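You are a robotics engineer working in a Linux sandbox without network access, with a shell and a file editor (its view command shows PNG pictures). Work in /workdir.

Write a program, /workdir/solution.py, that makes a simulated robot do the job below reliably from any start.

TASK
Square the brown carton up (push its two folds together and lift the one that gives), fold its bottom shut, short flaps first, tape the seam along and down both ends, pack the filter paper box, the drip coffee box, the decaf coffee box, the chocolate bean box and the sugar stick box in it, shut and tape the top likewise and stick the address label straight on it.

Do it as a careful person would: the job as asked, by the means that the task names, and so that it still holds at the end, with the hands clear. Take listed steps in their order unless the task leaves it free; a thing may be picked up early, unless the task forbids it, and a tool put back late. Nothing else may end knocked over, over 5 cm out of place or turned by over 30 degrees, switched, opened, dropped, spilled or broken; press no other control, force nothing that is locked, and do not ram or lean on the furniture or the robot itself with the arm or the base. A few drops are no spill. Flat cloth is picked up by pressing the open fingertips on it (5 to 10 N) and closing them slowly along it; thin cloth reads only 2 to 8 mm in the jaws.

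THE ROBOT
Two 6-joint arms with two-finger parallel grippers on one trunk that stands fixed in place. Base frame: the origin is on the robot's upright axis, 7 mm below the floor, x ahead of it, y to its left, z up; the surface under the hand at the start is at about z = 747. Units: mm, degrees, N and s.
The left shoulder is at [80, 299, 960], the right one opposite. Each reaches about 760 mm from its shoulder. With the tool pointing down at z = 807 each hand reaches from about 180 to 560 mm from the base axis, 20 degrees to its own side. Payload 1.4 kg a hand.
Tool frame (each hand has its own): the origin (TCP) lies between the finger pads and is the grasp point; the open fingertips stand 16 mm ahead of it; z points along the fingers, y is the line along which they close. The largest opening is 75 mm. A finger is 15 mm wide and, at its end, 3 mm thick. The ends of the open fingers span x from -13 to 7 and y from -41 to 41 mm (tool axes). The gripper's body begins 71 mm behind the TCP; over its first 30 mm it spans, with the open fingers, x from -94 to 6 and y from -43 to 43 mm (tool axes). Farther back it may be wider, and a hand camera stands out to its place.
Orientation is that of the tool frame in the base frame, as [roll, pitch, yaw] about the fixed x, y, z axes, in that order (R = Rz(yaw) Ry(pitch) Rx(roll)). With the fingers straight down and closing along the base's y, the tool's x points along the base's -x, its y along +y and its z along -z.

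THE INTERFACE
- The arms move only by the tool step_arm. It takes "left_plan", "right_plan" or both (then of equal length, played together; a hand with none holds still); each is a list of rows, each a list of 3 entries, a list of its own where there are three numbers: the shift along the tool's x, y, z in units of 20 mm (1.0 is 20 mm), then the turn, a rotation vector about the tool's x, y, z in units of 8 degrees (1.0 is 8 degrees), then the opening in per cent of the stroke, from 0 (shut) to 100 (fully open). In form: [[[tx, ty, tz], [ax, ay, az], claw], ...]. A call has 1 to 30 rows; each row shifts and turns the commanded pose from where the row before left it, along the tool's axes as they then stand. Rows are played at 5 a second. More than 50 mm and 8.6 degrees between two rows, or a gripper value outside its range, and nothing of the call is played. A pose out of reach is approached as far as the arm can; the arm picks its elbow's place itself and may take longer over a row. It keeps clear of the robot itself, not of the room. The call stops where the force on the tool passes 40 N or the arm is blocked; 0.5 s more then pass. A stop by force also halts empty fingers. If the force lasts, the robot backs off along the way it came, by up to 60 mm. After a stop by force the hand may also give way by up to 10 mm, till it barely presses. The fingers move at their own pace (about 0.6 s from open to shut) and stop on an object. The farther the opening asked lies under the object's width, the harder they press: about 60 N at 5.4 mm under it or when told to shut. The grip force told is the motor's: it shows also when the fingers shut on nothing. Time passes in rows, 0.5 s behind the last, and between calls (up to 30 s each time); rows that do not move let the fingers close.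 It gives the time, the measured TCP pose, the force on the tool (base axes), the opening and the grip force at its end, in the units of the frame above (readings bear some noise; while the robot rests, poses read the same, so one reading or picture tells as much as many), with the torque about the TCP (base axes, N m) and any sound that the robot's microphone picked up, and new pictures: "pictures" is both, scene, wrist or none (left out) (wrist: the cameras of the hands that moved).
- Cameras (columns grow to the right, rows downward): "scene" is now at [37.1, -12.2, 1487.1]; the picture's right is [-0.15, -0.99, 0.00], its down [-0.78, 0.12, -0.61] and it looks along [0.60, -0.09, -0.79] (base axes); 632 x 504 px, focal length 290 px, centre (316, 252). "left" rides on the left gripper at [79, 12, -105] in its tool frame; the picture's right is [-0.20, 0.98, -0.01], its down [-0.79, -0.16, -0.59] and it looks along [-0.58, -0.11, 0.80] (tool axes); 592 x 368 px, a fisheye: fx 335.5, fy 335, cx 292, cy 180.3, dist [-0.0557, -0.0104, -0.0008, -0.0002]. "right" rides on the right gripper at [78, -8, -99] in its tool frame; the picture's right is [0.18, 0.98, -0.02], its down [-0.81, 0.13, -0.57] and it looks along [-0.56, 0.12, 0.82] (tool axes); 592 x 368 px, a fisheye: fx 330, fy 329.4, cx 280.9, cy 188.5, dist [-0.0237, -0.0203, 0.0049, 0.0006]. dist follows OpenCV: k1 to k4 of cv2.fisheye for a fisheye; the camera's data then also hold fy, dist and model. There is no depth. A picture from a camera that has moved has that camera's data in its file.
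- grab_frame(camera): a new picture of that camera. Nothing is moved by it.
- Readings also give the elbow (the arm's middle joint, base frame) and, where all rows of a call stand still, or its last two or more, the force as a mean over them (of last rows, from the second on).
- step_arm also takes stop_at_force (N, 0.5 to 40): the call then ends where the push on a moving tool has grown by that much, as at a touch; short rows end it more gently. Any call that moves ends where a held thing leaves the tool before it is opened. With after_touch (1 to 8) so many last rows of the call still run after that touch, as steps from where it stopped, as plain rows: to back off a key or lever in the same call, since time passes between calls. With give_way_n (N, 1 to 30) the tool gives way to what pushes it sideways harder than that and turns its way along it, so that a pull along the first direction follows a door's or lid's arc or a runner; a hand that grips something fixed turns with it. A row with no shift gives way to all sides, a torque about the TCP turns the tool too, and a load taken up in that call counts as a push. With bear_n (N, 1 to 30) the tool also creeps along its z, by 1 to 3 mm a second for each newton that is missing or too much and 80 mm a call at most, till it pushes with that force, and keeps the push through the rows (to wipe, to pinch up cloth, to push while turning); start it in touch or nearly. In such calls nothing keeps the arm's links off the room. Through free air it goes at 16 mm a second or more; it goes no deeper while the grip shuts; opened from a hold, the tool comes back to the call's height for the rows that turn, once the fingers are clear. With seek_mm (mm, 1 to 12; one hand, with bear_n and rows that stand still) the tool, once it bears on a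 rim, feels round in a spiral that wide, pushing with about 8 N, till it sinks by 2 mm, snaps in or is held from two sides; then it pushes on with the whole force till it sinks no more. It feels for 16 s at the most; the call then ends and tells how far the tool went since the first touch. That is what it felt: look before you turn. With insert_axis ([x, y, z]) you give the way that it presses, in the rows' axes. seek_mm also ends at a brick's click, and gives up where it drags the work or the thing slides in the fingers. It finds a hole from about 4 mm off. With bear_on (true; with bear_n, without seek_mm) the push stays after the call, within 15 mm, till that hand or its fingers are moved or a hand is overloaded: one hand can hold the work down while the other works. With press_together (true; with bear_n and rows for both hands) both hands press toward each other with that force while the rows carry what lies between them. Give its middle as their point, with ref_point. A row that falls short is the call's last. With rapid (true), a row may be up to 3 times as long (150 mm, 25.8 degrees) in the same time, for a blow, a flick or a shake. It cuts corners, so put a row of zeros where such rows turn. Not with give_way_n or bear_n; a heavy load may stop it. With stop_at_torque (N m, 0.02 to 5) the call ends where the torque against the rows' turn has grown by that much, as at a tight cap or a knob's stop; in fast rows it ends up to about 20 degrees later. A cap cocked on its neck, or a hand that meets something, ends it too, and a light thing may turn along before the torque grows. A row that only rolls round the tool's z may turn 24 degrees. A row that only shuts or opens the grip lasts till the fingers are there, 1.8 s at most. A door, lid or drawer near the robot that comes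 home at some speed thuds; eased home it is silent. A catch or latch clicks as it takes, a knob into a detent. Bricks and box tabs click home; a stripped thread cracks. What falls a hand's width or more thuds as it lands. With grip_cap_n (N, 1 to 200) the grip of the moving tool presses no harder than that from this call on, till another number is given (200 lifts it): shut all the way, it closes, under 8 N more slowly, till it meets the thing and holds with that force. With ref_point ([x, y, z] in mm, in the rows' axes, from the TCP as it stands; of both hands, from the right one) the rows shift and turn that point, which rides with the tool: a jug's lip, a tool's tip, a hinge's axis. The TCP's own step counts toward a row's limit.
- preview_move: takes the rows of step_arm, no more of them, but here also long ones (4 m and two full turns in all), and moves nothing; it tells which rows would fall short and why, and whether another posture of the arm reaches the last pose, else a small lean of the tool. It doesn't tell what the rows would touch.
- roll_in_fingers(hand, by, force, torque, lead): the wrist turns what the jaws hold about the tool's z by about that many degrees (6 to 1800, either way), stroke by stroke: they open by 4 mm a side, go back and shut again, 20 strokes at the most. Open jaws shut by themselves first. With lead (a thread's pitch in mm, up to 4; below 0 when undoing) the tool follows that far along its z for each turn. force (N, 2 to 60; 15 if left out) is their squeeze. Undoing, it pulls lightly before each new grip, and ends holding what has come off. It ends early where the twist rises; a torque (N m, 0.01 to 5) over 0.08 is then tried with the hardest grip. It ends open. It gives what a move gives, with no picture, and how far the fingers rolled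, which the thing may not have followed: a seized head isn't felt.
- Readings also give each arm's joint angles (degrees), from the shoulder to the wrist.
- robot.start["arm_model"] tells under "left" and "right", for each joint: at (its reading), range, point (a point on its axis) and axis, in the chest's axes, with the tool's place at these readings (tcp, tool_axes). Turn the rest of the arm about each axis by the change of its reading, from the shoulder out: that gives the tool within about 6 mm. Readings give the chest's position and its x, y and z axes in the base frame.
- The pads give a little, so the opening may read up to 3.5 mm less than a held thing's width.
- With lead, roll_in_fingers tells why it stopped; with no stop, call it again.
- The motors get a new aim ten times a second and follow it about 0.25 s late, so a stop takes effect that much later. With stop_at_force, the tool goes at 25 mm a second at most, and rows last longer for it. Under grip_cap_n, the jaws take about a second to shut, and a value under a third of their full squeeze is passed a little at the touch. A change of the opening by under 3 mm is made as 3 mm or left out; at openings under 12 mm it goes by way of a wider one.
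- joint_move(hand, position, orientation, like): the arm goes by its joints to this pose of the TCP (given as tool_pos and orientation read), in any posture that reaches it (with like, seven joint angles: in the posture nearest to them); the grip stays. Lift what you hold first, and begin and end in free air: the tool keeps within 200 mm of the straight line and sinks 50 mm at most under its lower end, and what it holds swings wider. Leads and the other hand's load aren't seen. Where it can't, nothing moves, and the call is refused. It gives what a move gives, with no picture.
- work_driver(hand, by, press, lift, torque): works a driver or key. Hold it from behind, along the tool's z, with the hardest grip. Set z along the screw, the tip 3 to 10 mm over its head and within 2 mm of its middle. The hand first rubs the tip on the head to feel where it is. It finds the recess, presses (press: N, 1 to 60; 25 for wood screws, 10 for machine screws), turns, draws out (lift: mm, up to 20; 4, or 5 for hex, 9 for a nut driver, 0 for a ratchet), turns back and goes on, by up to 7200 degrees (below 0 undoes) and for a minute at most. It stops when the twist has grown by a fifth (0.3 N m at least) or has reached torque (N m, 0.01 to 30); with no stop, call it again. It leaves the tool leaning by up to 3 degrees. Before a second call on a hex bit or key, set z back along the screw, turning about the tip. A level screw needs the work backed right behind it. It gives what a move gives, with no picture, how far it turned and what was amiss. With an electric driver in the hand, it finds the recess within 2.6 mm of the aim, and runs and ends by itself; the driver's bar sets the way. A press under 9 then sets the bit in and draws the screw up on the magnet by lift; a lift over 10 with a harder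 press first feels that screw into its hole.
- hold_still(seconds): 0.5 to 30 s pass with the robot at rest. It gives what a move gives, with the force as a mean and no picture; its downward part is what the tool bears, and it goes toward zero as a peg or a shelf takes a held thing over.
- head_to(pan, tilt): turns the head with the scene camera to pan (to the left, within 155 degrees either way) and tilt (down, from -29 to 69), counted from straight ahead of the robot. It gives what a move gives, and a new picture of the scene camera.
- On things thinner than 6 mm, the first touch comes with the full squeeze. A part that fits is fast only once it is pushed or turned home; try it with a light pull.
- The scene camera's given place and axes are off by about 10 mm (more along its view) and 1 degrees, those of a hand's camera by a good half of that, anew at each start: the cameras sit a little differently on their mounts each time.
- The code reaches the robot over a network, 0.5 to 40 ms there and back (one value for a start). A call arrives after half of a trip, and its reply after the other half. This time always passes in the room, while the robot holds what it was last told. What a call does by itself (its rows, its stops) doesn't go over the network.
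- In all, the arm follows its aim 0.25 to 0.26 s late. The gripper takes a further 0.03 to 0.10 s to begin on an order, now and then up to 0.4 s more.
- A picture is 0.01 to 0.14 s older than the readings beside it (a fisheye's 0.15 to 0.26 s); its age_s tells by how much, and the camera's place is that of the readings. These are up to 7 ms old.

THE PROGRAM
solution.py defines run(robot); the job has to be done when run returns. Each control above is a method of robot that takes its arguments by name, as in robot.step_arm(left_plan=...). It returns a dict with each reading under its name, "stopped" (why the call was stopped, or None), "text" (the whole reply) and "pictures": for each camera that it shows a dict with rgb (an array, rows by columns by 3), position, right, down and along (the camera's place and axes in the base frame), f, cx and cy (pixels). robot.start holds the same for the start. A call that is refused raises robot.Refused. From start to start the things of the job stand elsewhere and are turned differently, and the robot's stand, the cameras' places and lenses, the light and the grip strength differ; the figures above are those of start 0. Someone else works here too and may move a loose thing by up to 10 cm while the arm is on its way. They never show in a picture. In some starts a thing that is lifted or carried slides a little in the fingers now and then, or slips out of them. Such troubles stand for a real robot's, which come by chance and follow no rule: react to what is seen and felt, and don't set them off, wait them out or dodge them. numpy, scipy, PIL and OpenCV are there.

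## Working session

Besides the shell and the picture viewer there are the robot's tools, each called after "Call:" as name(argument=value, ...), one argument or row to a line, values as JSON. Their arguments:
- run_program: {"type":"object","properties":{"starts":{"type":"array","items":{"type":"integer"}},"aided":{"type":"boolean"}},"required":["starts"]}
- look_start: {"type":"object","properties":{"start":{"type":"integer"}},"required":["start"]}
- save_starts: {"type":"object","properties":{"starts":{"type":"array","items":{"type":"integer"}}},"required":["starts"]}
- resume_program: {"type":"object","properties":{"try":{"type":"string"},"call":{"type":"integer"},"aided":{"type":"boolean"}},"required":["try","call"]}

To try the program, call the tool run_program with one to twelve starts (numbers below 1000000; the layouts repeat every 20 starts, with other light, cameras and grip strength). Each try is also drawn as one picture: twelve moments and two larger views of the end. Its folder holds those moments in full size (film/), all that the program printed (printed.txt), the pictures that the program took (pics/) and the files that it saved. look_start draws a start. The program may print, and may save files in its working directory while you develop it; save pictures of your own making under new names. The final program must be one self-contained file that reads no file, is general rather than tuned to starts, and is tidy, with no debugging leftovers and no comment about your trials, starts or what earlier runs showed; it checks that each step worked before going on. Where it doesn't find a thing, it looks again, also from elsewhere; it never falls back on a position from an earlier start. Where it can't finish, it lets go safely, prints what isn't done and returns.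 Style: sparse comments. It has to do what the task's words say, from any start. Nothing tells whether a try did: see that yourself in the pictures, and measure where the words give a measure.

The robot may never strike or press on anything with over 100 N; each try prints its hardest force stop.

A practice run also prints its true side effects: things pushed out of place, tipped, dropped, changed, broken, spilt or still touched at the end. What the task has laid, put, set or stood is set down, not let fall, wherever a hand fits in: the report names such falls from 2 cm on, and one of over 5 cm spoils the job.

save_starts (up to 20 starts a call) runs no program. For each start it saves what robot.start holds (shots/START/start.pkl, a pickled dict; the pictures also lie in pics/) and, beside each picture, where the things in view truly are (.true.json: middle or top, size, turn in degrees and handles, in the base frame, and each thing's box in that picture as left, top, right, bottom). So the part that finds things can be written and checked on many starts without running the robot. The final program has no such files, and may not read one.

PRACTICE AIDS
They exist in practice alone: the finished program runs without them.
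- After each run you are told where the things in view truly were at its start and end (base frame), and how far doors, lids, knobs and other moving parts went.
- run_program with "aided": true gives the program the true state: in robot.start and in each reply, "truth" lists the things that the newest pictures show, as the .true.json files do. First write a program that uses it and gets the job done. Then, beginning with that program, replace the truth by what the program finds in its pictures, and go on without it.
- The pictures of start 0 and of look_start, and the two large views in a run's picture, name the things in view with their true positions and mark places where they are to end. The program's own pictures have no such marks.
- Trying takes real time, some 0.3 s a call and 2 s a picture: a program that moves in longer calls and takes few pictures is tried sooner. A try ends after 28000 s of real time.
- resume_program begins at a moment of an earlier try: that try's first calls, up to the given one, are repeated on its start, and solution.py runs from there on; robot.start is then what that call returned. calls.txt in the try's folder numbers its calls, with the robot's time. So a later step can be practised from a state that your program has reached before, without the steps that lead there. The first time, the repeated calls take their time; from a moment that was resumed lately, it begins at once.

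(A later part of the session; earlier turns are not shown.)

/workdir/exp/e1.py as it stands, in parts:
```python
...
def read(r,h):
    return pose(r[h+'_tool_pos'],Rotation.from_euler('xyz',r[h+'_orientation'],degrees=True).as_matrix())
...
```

```bash
cd /workdir; cat src/rig.py; cat src/things.py
```

```text
class Trouble(Exception):
    pass


def reading(reply, hand):
    R = Rotation.from_euler("xyz", reply[hand + "_orientation"], degrees=True).as_matrix()
    return FOOTING[hand] @ pose(reply[hand + "_tool_pos"], R)


def gap(A, B):
    return np.linalg.norm(B[:3, 3] - A[:3, 3]), np.linalg.norm(logr(A[:3, :3].T @ B[:3, :3]))


def nudge(a):
    return pose(a[:3], rotv(a[3:6]))


DOWN = axes((0, 0, -1), x=(-1, 0, 0))
STIFFNESS = np.radians([80.0, 80.0, 80.0, 10.0, 10.0, 10.0])
FRICTION = vec(0.33, 0.85, 0.6, 0.55, 0.55, 0.6)
SAG = vec(0, 0.1, 0.02, 0.35, 0.4, 0.3)
BACKLASH = vec(0.17, 0.04, 0, 0.04, 0.07, 0.05)
STROKE = 75.0


def droop(hand, q):
    weight = vec(0, 0, -10)
    lever = chain(hand, q)[-1][:3, :3] @ vec(-0.035, 0, -0.1)
    return SAG * (jacobian(hand, q).T @ np.r_[weight, np.cross(lever, weight)])


class Arm:
    """One arm: its calibration, and what it was last told."""

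    def __init__(self, hand, reply):
        self.hand = hand
        self.mount = inv(reading(reply, hand)) @ View(reply["pictures"][hand]).T
        self.sent = reading(reply, hand)
        self.q = solve_arm(hand, self.sent)[0]
        self.heading = np.zeros(6)
        self.trim = np.zeros(6)
        self.push = np.zeros(6)
        self.load = (0.0, np.zeros(3))
        self.width = min(STROKE, reply[hand + "_opening"])

    def true_pose(self, q):
        return chain(self.hand, q + ZERO[self.hand] + droop(self.hand, q) - BACKLASH * self.heading)[-1]

    @property
    def aim(self):
        return chain(self.hand, self.q + ZERO[self.hand] + droop(self.hand, self.q))[-1]

    def motor_angles(self, T):
        q, margin = solve_arm(self.hand, T)
        if margin < -3:
            raise Trouble("the %s hand cannot reach %s" % (self.hand, T[:3, 3].round()))
        return q - ZERO[self.hand] - droop(self.hand, q)

    def strain(self, q, T, push):
        lift = self.load[0] * UP
        return jacobian(self.hand, q).T @ (push + np.r_[lift, np.cross(T[:3, :3] @ self.load[1] / 1000, lift)]) / STIFFNESS

    def strained(self, goal):
        q = solve_arm(self.hand, goal.T)[0]
        return q + self.strain(q, goal.T, goal.push) - ZERO[self.hand]

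    def rows(self, T, width, push):
        """Rows toward true pose T, led so as to beat the joints' friction and to push as asked."""
        q = self.motor_angles(T)
        self.heading = np.clip(self.heading + 5 * (q - self.q), -1, 1)
        self.trim *= np.exp(-np.abs(q - self.q) / 3)
        self.q, self.width, self.push = q, width, push
        lead = (FRICTION + BACKLASH) * self.heading + self.trim + self.strain(q, T, push)
        q = np.clip(q + lead, LIMITS[:, 0] + 0.3, LIMITS[:, 1] - 0.3)
        q[2] = max(q[2], FORE_BEND + 8)
        return chain(self.hand, q)[-1]


class Rig:
    def __init__(self, robot):
        self.robot = robot
        self.last = robot.start
        self.arms = {h: Arm(h, robot.start) for h in HANDS}
        self.head, self.gaze = np.eye(4), None
        self.white = {}
        self.heard = []

    def call(self, name, **kw):
        reply = getattr(self.robot, name)(**kw)
        for line in reply["text"].splitlines():
            if line.startswith("heard: "):
                self.heard += line[7:].split(", ")
        if "left_tool_pos" in reply:
            self.last = reply
        return reply

    def joints(self, hand):
        return solve_arm(hand, reading(self.last, hand))[0]

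    def at(self, hand):
        return self.arms[hand].true_pose(self.joints(hand))

    def aim(self, hand):
        return self.arms[hand].aim

    def opening(self, hand):
        return self.last[hand + "_opening"]

    def play(self, paths, **kw):
        """paths: for each hand a list of (true pose, opening in mm, wrench), all of one length."""
        goals = {h: [(self.arms[h].rows(*step), step[1]) for step in path] for h, path in paths.items()}
        marks = {h: [(self.arms[h].sent, None)] for h in paths}
        for i in range(len(next(iter(paths.values())))):
            spans = [gap(marks[h][-1][0], goals[h][i][0]) for h in paths]
            n = max(1, math.ceil(max(max(d / 49, a / 8.4) for d, a in spans)))
            for h in paths:
                A, (B, width) = marks[h][-1][0], goals[h][i]
                marks[h] += [(blend(A, B, (k + 1) / n), width) for k in range(n)]
        total = len(next(iter(marks.values()))) - 1
        size = math.ceil(total / math.ceil(total / 30))
        for first in range(0, total, size):
            plans = {}
            for h in paths:
                part = marks[h][first:first + size + 1]
                steps = [(inv(A) @ B, width) for (A, _), (B, width) in zip(part, part[1:])]
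                plans[h + "_plan"] = [[(D[:3, 3] / 20).tolist(), (logr(D[:3, :3]) / 8).tolist(),
                                       float(np.clip(100 * width / STROKE, 0, 100))] for D, width in steps]
                self.arms[h].sent = part[-1][0]
            try:
                reply = self.call("step_arm", **plans, **kw)
            except self.robot.Refused as refusal:
                reply = {"stopped": str(refusal)}
            if reply["stopped"] or "out of reach" in reply["text"]:
                for h in HANDS if reply["stopped"] else paths:
                    self.arms[h].sent = reading(self.last, h)
                    self.resync(h)
                if reply["stopped"] or max(map(float, re.findall(r"short by ([\d.]+) mm", reply["text"])), default=99) > 10:
                    for h in paths:
                        self.arms[h].q, self.arms[h].trim, self.arms[h].push = self.joints(h), np.zeros(6), np.zeros(6)
                    raise Trouble(reply["stopped"] or "an arm fell short of its goal")

    def resync(self, hand):
        """Makes the robot's commanded pose known again: it drifts over many rows, and a stop resets it for both arms."""
        now = reading(self.last, hand)
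        try:
            self.call("joint_move", hand=hand, position=list(self.last[hand + "_tool_pos"]),
                      orientation=list(self.last[hand + "_orientation"]), like=list(self.last[hand + "_joint angles"]))
            self.arms[hand].sent = now
        except self.robot.Refused as refusal:
            print("The %s arm keeps its last aim: %s" % (hand, refusal))

    def leg(self, hand, A, B, speed, joints):
        d, a = gap(A, B)
        n = max(1, math.ceil(max(5 * d / speed, a / min(7.5, max(2.5, speed / 12)))))
        if not joints:
            return n, lambda s: blend(A, B, s)
        qa, qb = solve_arm(hand, A)[0], solve_arm(hand, B)[0]
        return math.ceil(1.1 * n), lambda s: chain(hand, qa + s * (qb - qa))[-1]

    def move(self, goals, speed=150, joints=False, dwell=0, **kw):
        """goals: for each hand a list of Goal; the hands pass their goals together."""
        goals = {h: [g if isinstance(g, Goal) else Goal(g) for g in (G if isinstance(G, list) else [G])]
                 for h, G in goals.items()}
        now = {h: (self.aim(h), self.arms[h].width, self.arms[h].push) for h in goals}
        paths = {h: [] for h in goals}
        for i in range(max(map(len, goals.values()))):
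            stage = {h: G[min(i, len(G) - 1)] for h, G in goals.items()}
            pace = min([g.speed for g in stage.values() if g.speed] or [speed])
            for h, g in stage.items():
                self.arms[h].motor_angles(g.T)
            legs = {h: self.leg(h, now[h][0], g.T, pace, joints) for h, g in stage.items()}
            n = max([k for k, _ in legs.values()]
                    + [math.ceil(np.linalg.norm((g.push - now[h][2])[:3]) / 4) for h, g in stage.items()])
            for h, g in stage.items():
                _, width, push = now[h]
                width = width if g.width is None else g.width
                paths[h] += [(legs[h][1](s), width, push + s * (g.push - push)) for s in np.arange(1, n + 1) / n]
                now[h] = (g.T, width, g.push)
        for h, path in paths.items():
            path += path[-1:] * dwell
            for T, _, _ in path:
                if solve_arm(h, T)[1] < -3:
                    raise Trouble("the %s hand cannot pass %s" % (h, T[:3, 3].round()))
        return self.play(paths, **kw)

    def go(self, hand, T, width=None, push=None, **kw):
        return self.move({hand: Goal(T, width, push)}, **kw)

    def grip(self, hand, width, **kw):
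        arm = self.arms[hand]
        return self.play({hand: [(arm.aim, width, arm.push)] * (8 if kw else 4)}, **kw)

    def settle(self, *hands, within=1.2, tries=3):
        for _ in range(tries):
            off = [h for h in hands if gap(self.at(h), self.aim(h))[0] > within]
            if not off:
                break
            for h in off:
                arm = self.arms[h]
                error = arm.q + BACKLASH * arm.heading - self.joints(h)
                far = np.abs(error) > 0.1
                flip = far & (np.sign(error) * arm.heading < 0.9)
                arm.trim = np.clip(np.where(flip, 0, arm.trim + 0.8 * error * far), -2, 2)
                arm.heading = np.where(far, np.sign(error), arm.heading)
            self.play({h: [(self.aim(h), self.arms[h].width, self.arms[h].push)] for h in off})

    def look(self, camera="scene", gaze=(0, 56)):
        if camera == "scene" and gaze != self.gaze:
            self.call("head_to", pan=gaze[0], tilt=gaze[1])
            self.gaze = gaze
        view = View(self.call("grab_frame", camera=camera)["pictures"][camera])
        view.camera, view.white = camera, self.white.get(camera)
        if camera == "scene":
            view.given = view.T
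            view.T = view.T @ self.head
        else:
            view.q, view.heading = self.joints(camera), self.arms[camera].heading.copy()
            view.T = self.at(camera) @ self.arms[camera].mount
        view.hands = {h: (solve_arm(h, self.at(h))[0], self.opening(h)) for h in HANDS}
        return view


class Goal:
    """A true tool pose, an opening, and a force (base axes) to exert at a point (tool axes)."""

    def __init__(self, T, width=None, push=None, speed=None, at=(0, 0, 14)):
        self.T, self.width, self.speed = T, width, speed
        self.push = np.zeros(6) if push is None else np.r_[push, np.cross(T[:3, :3] @ at / 1000, push)]


LONG, WIDE, HIGH, FLAP, BOARD = 227.0, 157.0, 101.0, 76.0, 3.5


class Carton:
    """The squared carton. place: on the table under its middle, y along it; turns: quarter rolls about y;
    flaps: how far the short and long ones are folded, at the bottom and at the top."""

    def __init__(self, place, turns=0, flaps=None, shear=0.0):
        self.place, self.turns, self.shear = place, turns, shear
        self.flaps = np.array([[90 * (turns > 1)] * 2, [0, 0]] if flaps is None else flaps, float)

    def at(self, place, turns=0):
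        return Carton(place, self.turns + turns, self.flaps, self.shear)

    @property
    def ends(self):
        """How far it reaches along its own axis, at the bottom and at the top."""
        return vec(-1, 1) * (HIGH / 2 + np.maximum(FLAP * np.cos(np.radians(self.flaps.min(1))), BOARD))

    @property
    def height(self):
        return (WIDE / 2, HIGH / 2 + FLAP, WIDE / 2, HIGH / 2 + 2)[self.turns]

    @property
    def body(self):
        return self.place @ pose((0, 0, self.height), ry(90 * self.turns + 90))

    @property
    def rim(self):
        return pose(self.body[:3, 3] + (0, 0, HIGH / 2 + 1), self.place[:3, :3])

    @property
    def block(self):
        low, high = self.ends
        return Block(self.body @ pose((0, 0, (low + high) / 2)), (WIDE + 2, LONG + 6, high - low))

    def hinge(self, bearing):
        """The frame of the flap's hinge that lies this way from the middle: x outward, z up."""
        reach, drop = ((WIDE - BOARD) / 2, 0) if bearing % 180 == 0 else ((LONG - BOARD) / 2, 4)
        return self.rim @ pose(rz(bearing) @ vec(reach, 0, -drop), rz(bearing))

    def shaft(self):
        """All that lies outside the open carton's walls and upright flaps."""
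        return [Block(self.hinge(a) @ pose((150 - BOARD / 2, 0, FLAP - 100)), (300, 800, 200)) for a in (0, 90, 180, 270)]

    def parts(self):
        corners = Block(np.eye(4), (WIDE, LONG, HIGH)).corners()
        parts = [corners]
        for end, angles in zip((-1, 1), np.radians(self.flaps)):
            for axis, angle in zip((1, 0), angles):
                for s in (-1, 1):
                    edge = corners[(corners[:, 2] * end > 0) & (corners[:, axis] * s > 0)]
                    parts.append(np.vstack([edge, edge + FLAP * (end * math.cos(angle) * UP - s * math.sin(angle) * np.eye(3)[axis])]))
        skewed = self.body.copy()
        skewed[:3, 0] = skewed[:3, :3] @ rz(self.shear)[:, 0]
        return [apply(skewed, p) for p in parts]

    def lid(self):
        """The faces that look upward."""
        parts, end = self.parts(), self.turns // 2
        if self.turns % 2:
            return parts[3 + 4 * end:5 + 4 * end] * int(self.flaps[end, 1] > 40)
        corners = np.vstack(parts)
        return [corners[corners[:, 2] > corners[:, 2].max() - 5]]


ROLLER, ROLLER_RADIUS = vec(140, -47, 0), 12.0
GUN_WEIGHT, GUN_MIDDLE = 4.6, vec(18, -3, -5)
GUN_BALLS = np.array([[x, -18, 0, 18] for x in range(-140, -20, 25)]
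                     + [[31 + 35 * math.cos(a), 12 + 35 * math.sin(a), 0, 32] for a in np.arange(0, 6.28, 0.8)]
                     + [[110, -30, 0, 28], [140, -47, 15, 14], [140, -47, -15, 14]], float)
GUN_PLATE = np.array([[x, y, -28] for x, y in ((-42, 23), (70, 23), (146, -50), (138, -56), (-41, -34))], float)
# How it can lie on the table: hub up, plate up, and three ways on edge.
GUN_RESTS = [pose((0, 0, z), ry(pitch) @ rx(roll))
             for z, pitch, roll in ((29, 0, 0), (29, 0, 180), (86, 48, -90), (52, -23, -90), (41, -5, 90))]


def gun_blocks(G):
    parts = ((-90, -18, -5), (135, 24, 40)), ((31, 8, 0), (112, 112, 58)), ((115, -35, 0), (80, 50, 58))
    return [Block(G @ pose(middle), size) for middle, size in parts]


BOXES = {"filter paper box": vec(100, 55, 28), "drip coffee box": vec(95, 52, 40), "decaf coffee box": vec(95, 52, 40),
         "chocolate bean box": vec(75, 48, 34), "sugar stick box": vec(85, 40, 30)}
WAYS_UP = np.array([(0, 1, 2), (0, 2, 1), (1, 2, 0)])
LABEL, FEEDER = vec(100, 76, 0), vec(118, 120, 75)
RING = np.array([[math.cos(a), math.sin(a), 0] for a in np.linspace(0, 2 * math.pi, 24, endpoint=False)])


def gun_parts(G, view):
    """The red handle, the red face of the hub that shows in this view, and the roll."""
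    face = math.copysign(27, apply(inv(G), view.T[:3, 3])[2])
    roll = np.vstack([55 * RING + (32, 11, z) for z in (-25, 25)])
    return [Block(G @ pose((-88, -18, 0)), (129, 18.5, 27)).corners(), apply(G, 35.5 * RING + (32, 11, face)), apply(G, roll)]


def gun_screen(G, view):
    rim = np.vstack(np.linspace(GUN_PLATE, np.roll(GUN_PLATE, 1, 0), 6))
    return [apply(G, rim)] * int(apply(inv(G), view.T[:3, 3])[2] < -30)


def flat_block(flat):
    return Block(flat @ pose((0, -75, 5)), (253, 372, 10))


def sheet_block(foot):
    return Block(foot @ pose((0, 0, 0), ry(28)) @ pose((2, 0, 148)), (4, 420, 297))


def feeder_blocks(label):
    return [Block(label @ pose((33, 0, -FEEDER[2] / 2)), FEEDER), Block(label, LABEL + (0, 0, 4))]
```

```bash
cd /workdir; cat > evw.py <<'EOF'
import sys,glob,re
for d in sorted(sum([glob.glob('runs/%s*'%a) for a in sys.argv[1:]],[])):
    try: L=open(d+'/log.txt').read().split('\n')
    except: continue
    on=False;o=[];f0=fl=None;r0=0
    for l in L:
        w=l.split()
        if l.startswith('steady'): st=w[2];on=False;o=[]
        if l.startswith('> '):
            if w[1]=='-126' and w[2]=='-12': f0=w[11]
            if w[2]=='12': fl=w[11]
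            if w[1]=='132' and -25<int(w[2])<0: on=True
            if on and w[2]!='-48': o.append('%s%d%s'%('' if w[13]!='0' else '~',int(w[2])+int(w[5]),'*'*(int(w[15])-r0)))
            r0=int(w[15])
        if on and 'snap' in l: o.append('SNAP')
        if on and (l.startswith('wall') or 'TROUBLE' in l): print(d[5:8],d[14:],st,'f',f0,fl,' '.join(o[:18]),'T'*('TROUBLE' in l));on=False;o=[]
EOF
python3 evw.py 094 091 088 087 086| cut -c1-200
```

```text
091 107 85-2 f 6 -2 ~-13 -19 -17 -30 -50 ~-14 -22 -16* -28* -29 -50* 
091 107 85-4 f 4 -3 ~-9 -16 -16* -29* -30 -51* 
091 125 85-2 f 5 -2 ~-17 ~-17 ~-18 ~-15 -14* -13 -25* -31 -52* 
091 125 850 f 4 -1 ~-13 ~-15 -20 -18* -31* -51* 
091 126 850 f 4 -1 ~-9 -15 -15 -26* -29 -35 -56* 
091 126 800 f 6 -2 ~-9 ~-11 ~-14 -21 -19* -30* -50* 
091 131 850 f 7 -4 ~-11 -16* -14 -26* -28 -35 -54* 
091 131 85-4 f 6 -3 ~-14 -19* -19 -33* -52* 
091 133 85-2 f 9 0 ~-16 -21 -20* -27* -31 -53* 
091 133 80-4 f 6 -3 ~-13 ~-14 ~-14 -21 -18* -26* -29 -35 SNAP -56** 
091 346 85-2 f 5 -2 ~-13 -19* -17 -26* -30 -51* 
091 346 80-6 f 3 -2 ~-7 ~-7 ~-11 -19 -17 -31* -51* 
091 349 850 f 8 -4 ~-8 ~-13 -20* -18 -31* -52* 
091 349 850 f 8 -4 ~-8 ~-9 -17 -18* -31* -52* 
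091 356 85-2 f 6 1 ~-21 ~-21 ~-18 ~-15 -14* -24 -25* -35 -57* 
091 356 80-6 f 3 -1 ~-17 ~-16 ~-15 -20* -19 -27* -28 -32 SNAP -55** 
091 708 850 f 8 -1 ~-18 ~-18 ~-17 -18* -30* -50* -52 
091 708 85-2 f 5 -3 ~-9 ~-10 -19* -28* -31 -53* 
091 726 85-2 f 8 -6 ~-14 -22* -18 -29* -29 -50* -53 
091 726 85-2 f 10 -5 ~-13 ~-14 ~-14 -21 -18 -30 -52 ~-14 -24* -19 -25 -29* -30 -55* 
091 767 85-2 f 7 -5 ~-9 ~-13 -21* -13 -24 -28* -32 -54* 
091 767 85-4 f 7 -5 ~-9 ~-10 ~-10 -20* -20 -32* -52* 
094 707 850 f 6 -3 ~-8 ~-13 -19* -18 -32* -48* -52 
094 707 85-4 f 5 -4 ~-11 ~-12 -19* -18 -32* -53* 
094 806 85-2 f 9 -3 ~-11 ~-16 -19* -19 -27* -28 -35 -56* 
094 806 80-6 f 9 -3 ~-18 ~-16 -20* -33* -54* 
094 810 85-2 f 10 -4 ~-12 -16 -11* -5 -7 -8 -9 -9 -9 T
094 810 850 f 9 -4 ~-11 -17* -13 -25 -28* -30 -53* 
094 810 85-2 f 10 -3 ~-15 -23 -21 -20 -26* -29 -48* -52 
```

```bash
cd /workdir; cat src/plan.py
```

```text
NOTHING = np.zeros((0, 4))


class Block:
    def __init__(self, T, size):
        self.T, self.size = T, np.asarray(size, float)

    def corners(self):
        return apply(self.T, (np.indices((2, 2, 2)).reshape(3, 8).T - 0.5) * self.size)

    def balls(self, step=35):
        grid = np.meshgrid(*[np.linspace(-s / 2, s / 2, 2 + int(s / step)) for s in self.size])
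        return np.c_[apply(self.T, np.reshape(grid, (3, -1)).T), np.zeros(grid[0].size)]


class Solids:
    """Blocks and balls to keep clear of."""

    def __init__(self, blocks, balls=NOTHING):
        self.blocks, self.balls = list(blocks), balls
        self.axes = np.hstack([np.zeros((3, 0))] + [b.T[:3, :3] for b in blocks])
        self.middle = np.ravel([b.T[:3, 3] @ b.T[:3, :3] for b in blocks])
        self.half = np.ravel([b.size / 2 for b in blocks])

    def gaps(self, balls):
        near = np.full(len(balls), 1e3)
        if self.blocks:
            d = (np.abs(balls[:, :3] @ self.axes - self.middle) - self.half).reshape(len(balls), -1, 3)
            near = (np.sqrt((np.maximum(d, 0) ** 2).sum(2)) + np.minimum(d.max(2), 0)).min(1)
        if len(self.balls):
            near = np.minimum(near, (cdist(balls[:, :3], self.balls[:, :3]) - self.balls[:, 3]).min(1))
        return near - balls[:, 3]

    def room(self, balls):
        return self.gaps(balls).min()


FINGER = np.array([[5, -14, 2], [-2, -14, 2], [5, -5, 2.5], [-9, -5, 2.5], [4, 5, 3], [-19, 5, 3], [3, 20, 4],
                   [-14, 20, 4], [-32, 20, 4], [0, 38, 7], [-25, 38, 7], [-50, 40, 7], [-6, 58, 13], [-30, 58, 13],
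                   [-58, 58, 13], [-85, 61, 12]], float)
PALM = np.array([[x, y, -79, 11] for x in (-4, -44, -84) for y in (-33, 0, 33)]
                + [[-44, 0, -z, 31] for z in (105, 135, 166)]
                + [[-83, 0, -100, 14], [15, 0, -122, 9], [50, 0, -122, 9], [87, 0, -114, 24]], float)
EYE, PLATE = vec(40, 0, 1485), Block(pose((-60, 0, 880)), (420, 820, 24))
TRUNK = [Block(PLATE.T, PLATE.size + (38, 28, 36)), Block(pose((-20, 0, 1200)), (80, 80, 700)), Block(pose((-60, 0, 700)), (446, 820, 360))]


def moved(T, balls):
    return np.column_stack([apply(T, balls[:, :3]), balls[:, 3]])


def hand_balls(width):
    """Balls that fill a hand, from the fingertips back."""
    x, h, r = np.repeat(FINGER, 2, axis=0).T
    return np.vstack([np.c_[x, np.resize([1, -1], len(x)) * (width / 2 + r), -h, r], PALM])


def arm_balls(hand, q, tool_balls, whole=False):
    shoulder, elbow, wrist, knuckle, T = chain(hand, q)
    plane = rz(-side(hand) * q[0])
    motor = knuckle + 0.15 * (wrist - knuckle) - np.outer((52, 76), plane @ ry(q[1] + q[2] + q[3])[:, 0])
    fore = wrist + np.outer((0, 0.2, 0.4, 0.6, 0.8), elbow - 60 * plane @ ry(q[1] + q[2])[:, 0] - wrist)
    upper = elbow + np.outer((0, 0.25, 0.5, 0.72, 0.94, 1.15), shoulder - elbow)
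    links = np.column_stack([np.vstack([motor, fore, upper]), (34, 34, 38, 35, 35, 44, 48, 50, 44, 44, 46, 46, 46)])
    return np.vstack([moved(T, tool_balls), links if whole else links[:-3]])


def ease(hand, T, tool_balls, solids):
    """How far (mm) a pose is from the joints' limits, from the solids and from the arm's own root."""
    q, margin = solve_arm(hand, T)
    if margin < 0:
        return margin - 100
    balls = arm_balls(hand, q, tool_balls, whole=True)
    return min(3 * margin, solids.room(balls[:-3]), Solids([], balls[-6:]).room(balls[:len(tool_balls)]))


def search(score, low, high, enough=np.inf, samples=300, seeds=()):
    """The best score within the bounds, and where: random samples, then hill climbing from the best."""
    dice = np.random.default_rng(0)
    low, high = np.array(low, float), np.array(high, float)
    starts = [np.array(s, float) for s in seeds] + list(dice.uniform(low, high, (samples, len(low))))
    found = []
    for best, v in sorted(((score(v), v) for v in starts), key=lambda o: -o[0])[:4]:
        for step in 0.15 * np.geomspace(1, 0.05, 40 * len(low)):
            if best >= enough:
                return best, v
            u = np.clip(v + dice.normal(0, step * (high - low)) * (dice.random(len(low)) < 0.6), low, high)
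            value = score(u)
            if value > best:
                best, v = value, u
        found.append((best, v))
    return max(found, key=lambda o: o[0])


def best_of(options, score, enough):
    """The first option that scores enough, else the best one."""
    tried = []
    for option in options:
        tried.append((score(option), option))
        if tried[-1][0] >= enough:
            break
    return max(tried, key=lambda o: o[0])[1]


def within_reach(hand, poses):
    """The first pose, moved toward the second as far as the arm needs."""
    return best_of([blend(*poses, s) for s in np.linspace(0, 1, 5)], lambda T: solve_arm(hand, T)[1], -1)


def route(hand, a, b, tool_balls, solids, margin=25):
    """Joint-space way from a to b that keeps clear; near its ends it may be as tight as they are."""
    ends = [(chain(hand, q)[-1], solids.room(arm_balls(hand, q, tool_balls)) - 2) for q in (a, b)]
    weights = vec(1.3, 1.3, 1, 0.8, 0.7, 0.6)

    def free(p, q):
        n = 2 + int(np.abs((q - p) * weights).max() / 2.5)
        for s in sorted(np.linspace(0, 1, n), key=lambda s: abs(s - 0.5)):
            T = chain(hand, p + s * (q - p))[-1]
            need = min([margin] + [c + 0.15 * np.dot(gap(T, E), (1, 2)) for E, c in ends])
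            balls = arm_balls(hand, p + s * (q - p), tool_balls, whole=True)
            if solids.room(balls[:-3]) < need or Solids([], balls[-6:]).room(balls[:len(tool_balls)]) < 0:
                return False
        return True

    if free(a, b):
        return [b]
    for lift, share in itertools.product((5, 30, 60, 100), (0.5, 0.3, 0.7, 0.1, 0.9)):
        T, places = chain(hand, a + share * (b - a))[-1], np.array([E[:3, 3] for E, _ in ends])
        q, slack = solve_arm(hand, pose((*(1 - share, share) @ places[:, :2], places[:, 2].max() + lift), T[:3, :3]))
        if slack > 3 and free(a, q) and free(q, b):
            return [q, b]
    dice = np.random.default_rng(0)
    low, high = np.maximum(LIMITS[:, 0], (-70, -45, 30, -80, 0, -118)) + 4, LIMITS[:, 1] - 4
    trees = [[[a]], [[b]]]
    for attempt in range(900):
        near, far = trees[attempt % 2], trees[1 - attempt % 2]
        stem = near[dice.integers(len(near)) if attempt > 20 else 0]
        q = stem[-1] + dice.choice((0.3, 1, 1)) * (dice.uniform(0, 0.5) * (far[0][0] - stem[-1])
                                                   + dice.normal((0, -6, -4, 0, 0, 0), 12))
        if dice.random() < 0.35:
            q = solve_arm(hand, raised(chain(hand, stem[-1])[-1] @ nudge(dice.normal(0, 6, 6)), dice.uniform(10, 150)))[0]
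        q = np.clip(q, low, high)
        if not free(stem[-1], q):
            continue
        near.append(stem + [q])
        for twig in sorted(far, key=lambda t: np.linalg.norm((t[-1] - q) * weights))[:2]:
            if free(q, twig[-1]):
                way = (near[-1] + twig[::-1])[::-1 if attempt % 2 else 1]
                short, i = [], 0
                while i < len(way) - 1:
                    i = next(j for j in range(len(way) - 1, i, -1) if j == i + 1 or free(way[i], way[j]))
                    short.append(way[i])
                return short
    return route(hand, a, b, tool_balls, solids, margin / 2.3) if margin > 5 else []


def tip(p, R):
    """The tool pose that has the fingertips at p."""
    return pose(p, R) @ pose((0, 0, -16))


def raised(T, z):
    return pose((0, 0, z)) @ T


def slant(bearing, tilt, spin):
    """Tool axes: fingers down, the camera turned by spin from the robot's side, then tipped toward a bearing."""
    return rz(bearing) @ ry(-tilt) @ rz(spin - bearing) @ DOWN


def heading(T):
    return math.degrees(math.atan2(T[1, 0], T[0, 0]))


class Cell(Rig):
    """The robot among the things that it knows of."""

    def __init__(self, robot):
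        super().__init__(robot)
        self.table, self.edges = None, None
        self.blocks = {"trunk": TRUNK}
        self.held = {h: NOTHING for h in HANDS}
        self.holding, self.span = {h: None for h in HANDS}, {}
        self.flat = self.carton = self.card_light = self.gun_home = self.label = None
        self.gun_grip = self.label_grip = self.taken_at = self.doubted = self.lost_over_carton = None
        self.packed, self.creased, self.taped = [], [False, False], [False, False]
        self.retrying = self.loosened = self.label_laid = self.gun_out = False

    def solids(self, *skip, beside=None):
        blocks = [b for name, group in self.blocks.items() if name not in skip for b in group]
        if beside is None:
            return Solids(blocks)
        h = other(beside)
        balls = arm_balls(h, solve_arm(h, self.at(h))[0], self.tool_balls(h), whole=True)
        told = moved(FOOTING[beside], self.told_balls(h, Goal(self.aim(h), push=self.arms[h].push[:3])))
        return Solids(blocks, np.vstack([balls + (0, 0, 0, 8), told + (0, 0, 0, 15)]))

    def told_balls(self, hand, goal):
        """Where the robot's own guard against collisions takes the arm to be."""
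        return moved(inv(FOOTING[hand]), arm_balls(hand, self.arms[hand].strained(goal), PALM, whole=True))

    def apart(self, stage, balls=PALM):
        """The room between the two arms at these goals."""
        left, right = (arm_balls(h, solve_arm(h, stage[h].T)[0], balls, whole=True) for h in HANDS)
        told = [self.told_balls(h, stage[h]) for h in HANDS]
        return min(1.5 * Solids([], left).room(right), Solids([], told[0]).room(told[1]) - 25)

    def inland(self, points):
        """How far these points lie inside the table's edges."""
        return -(points[..., :2] @ self.edges[:, :2].T + self.edges[:, 2]).max(-1)

    def tool_balls(self, hand, width=0):
        return np.vstack([hand_balls(max(self.opening(hand), width)), self.held[hand]])

    def hold(self, hand, name=None, balls=NOTHING, weight=0.0, middle=(0, 0, 0)):
        self.holding[hand], self.held[hand], self.arms[hand].load = name, balls, (weight, np.array(middle, float))
        self.span[hand] = self.opening(hand)

    def way(self, hand, T, width=0):
        self.arms[hand].motor_angles(T)
        return route(hand, solve_arm(hand, self.aim(hand))[0], solve_arm(hand, T)[0], self.tool_balls(hand, width),
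                     self.solids(beside=hand))

    def travel(self, hand, T, width=None, speed=200, **kw):
        way = self.way(hand, T, width or 0)
        if not way:
            raise Trouble("the %s arm finds no free way" % hand)
        return self.move({hand: [Goal(chain(hand, q)[-1], width) for q in way]}, joints=True, speed=speed, **kw)

    def back_off(self, hand):
        self.go(hand, within_reach(hand, [self.aim(hand) @ pose((0, 0, -60)), self.aim(hand)]), speed=60)

    def rest(self, *hands):
        """Parks the empty hands; one that is hemmed in lets the other go first."""
        homes = [(h, chain(h, vec(*PARK))[-1]) for h in hands or HANDS if not self.holding[h]]
        homes = [(h, T) for h, T in homes if gap(T, self.aim(h))[0] > 15]
        if len(homes) == 2 and not self.way(*homes[0]):
            homes.reverse()
        for h, T in homes:
            try:
                self.travel(h, T)
            except Trouble:
                self.back_off(h)
                raise
            self.resync(h)
```

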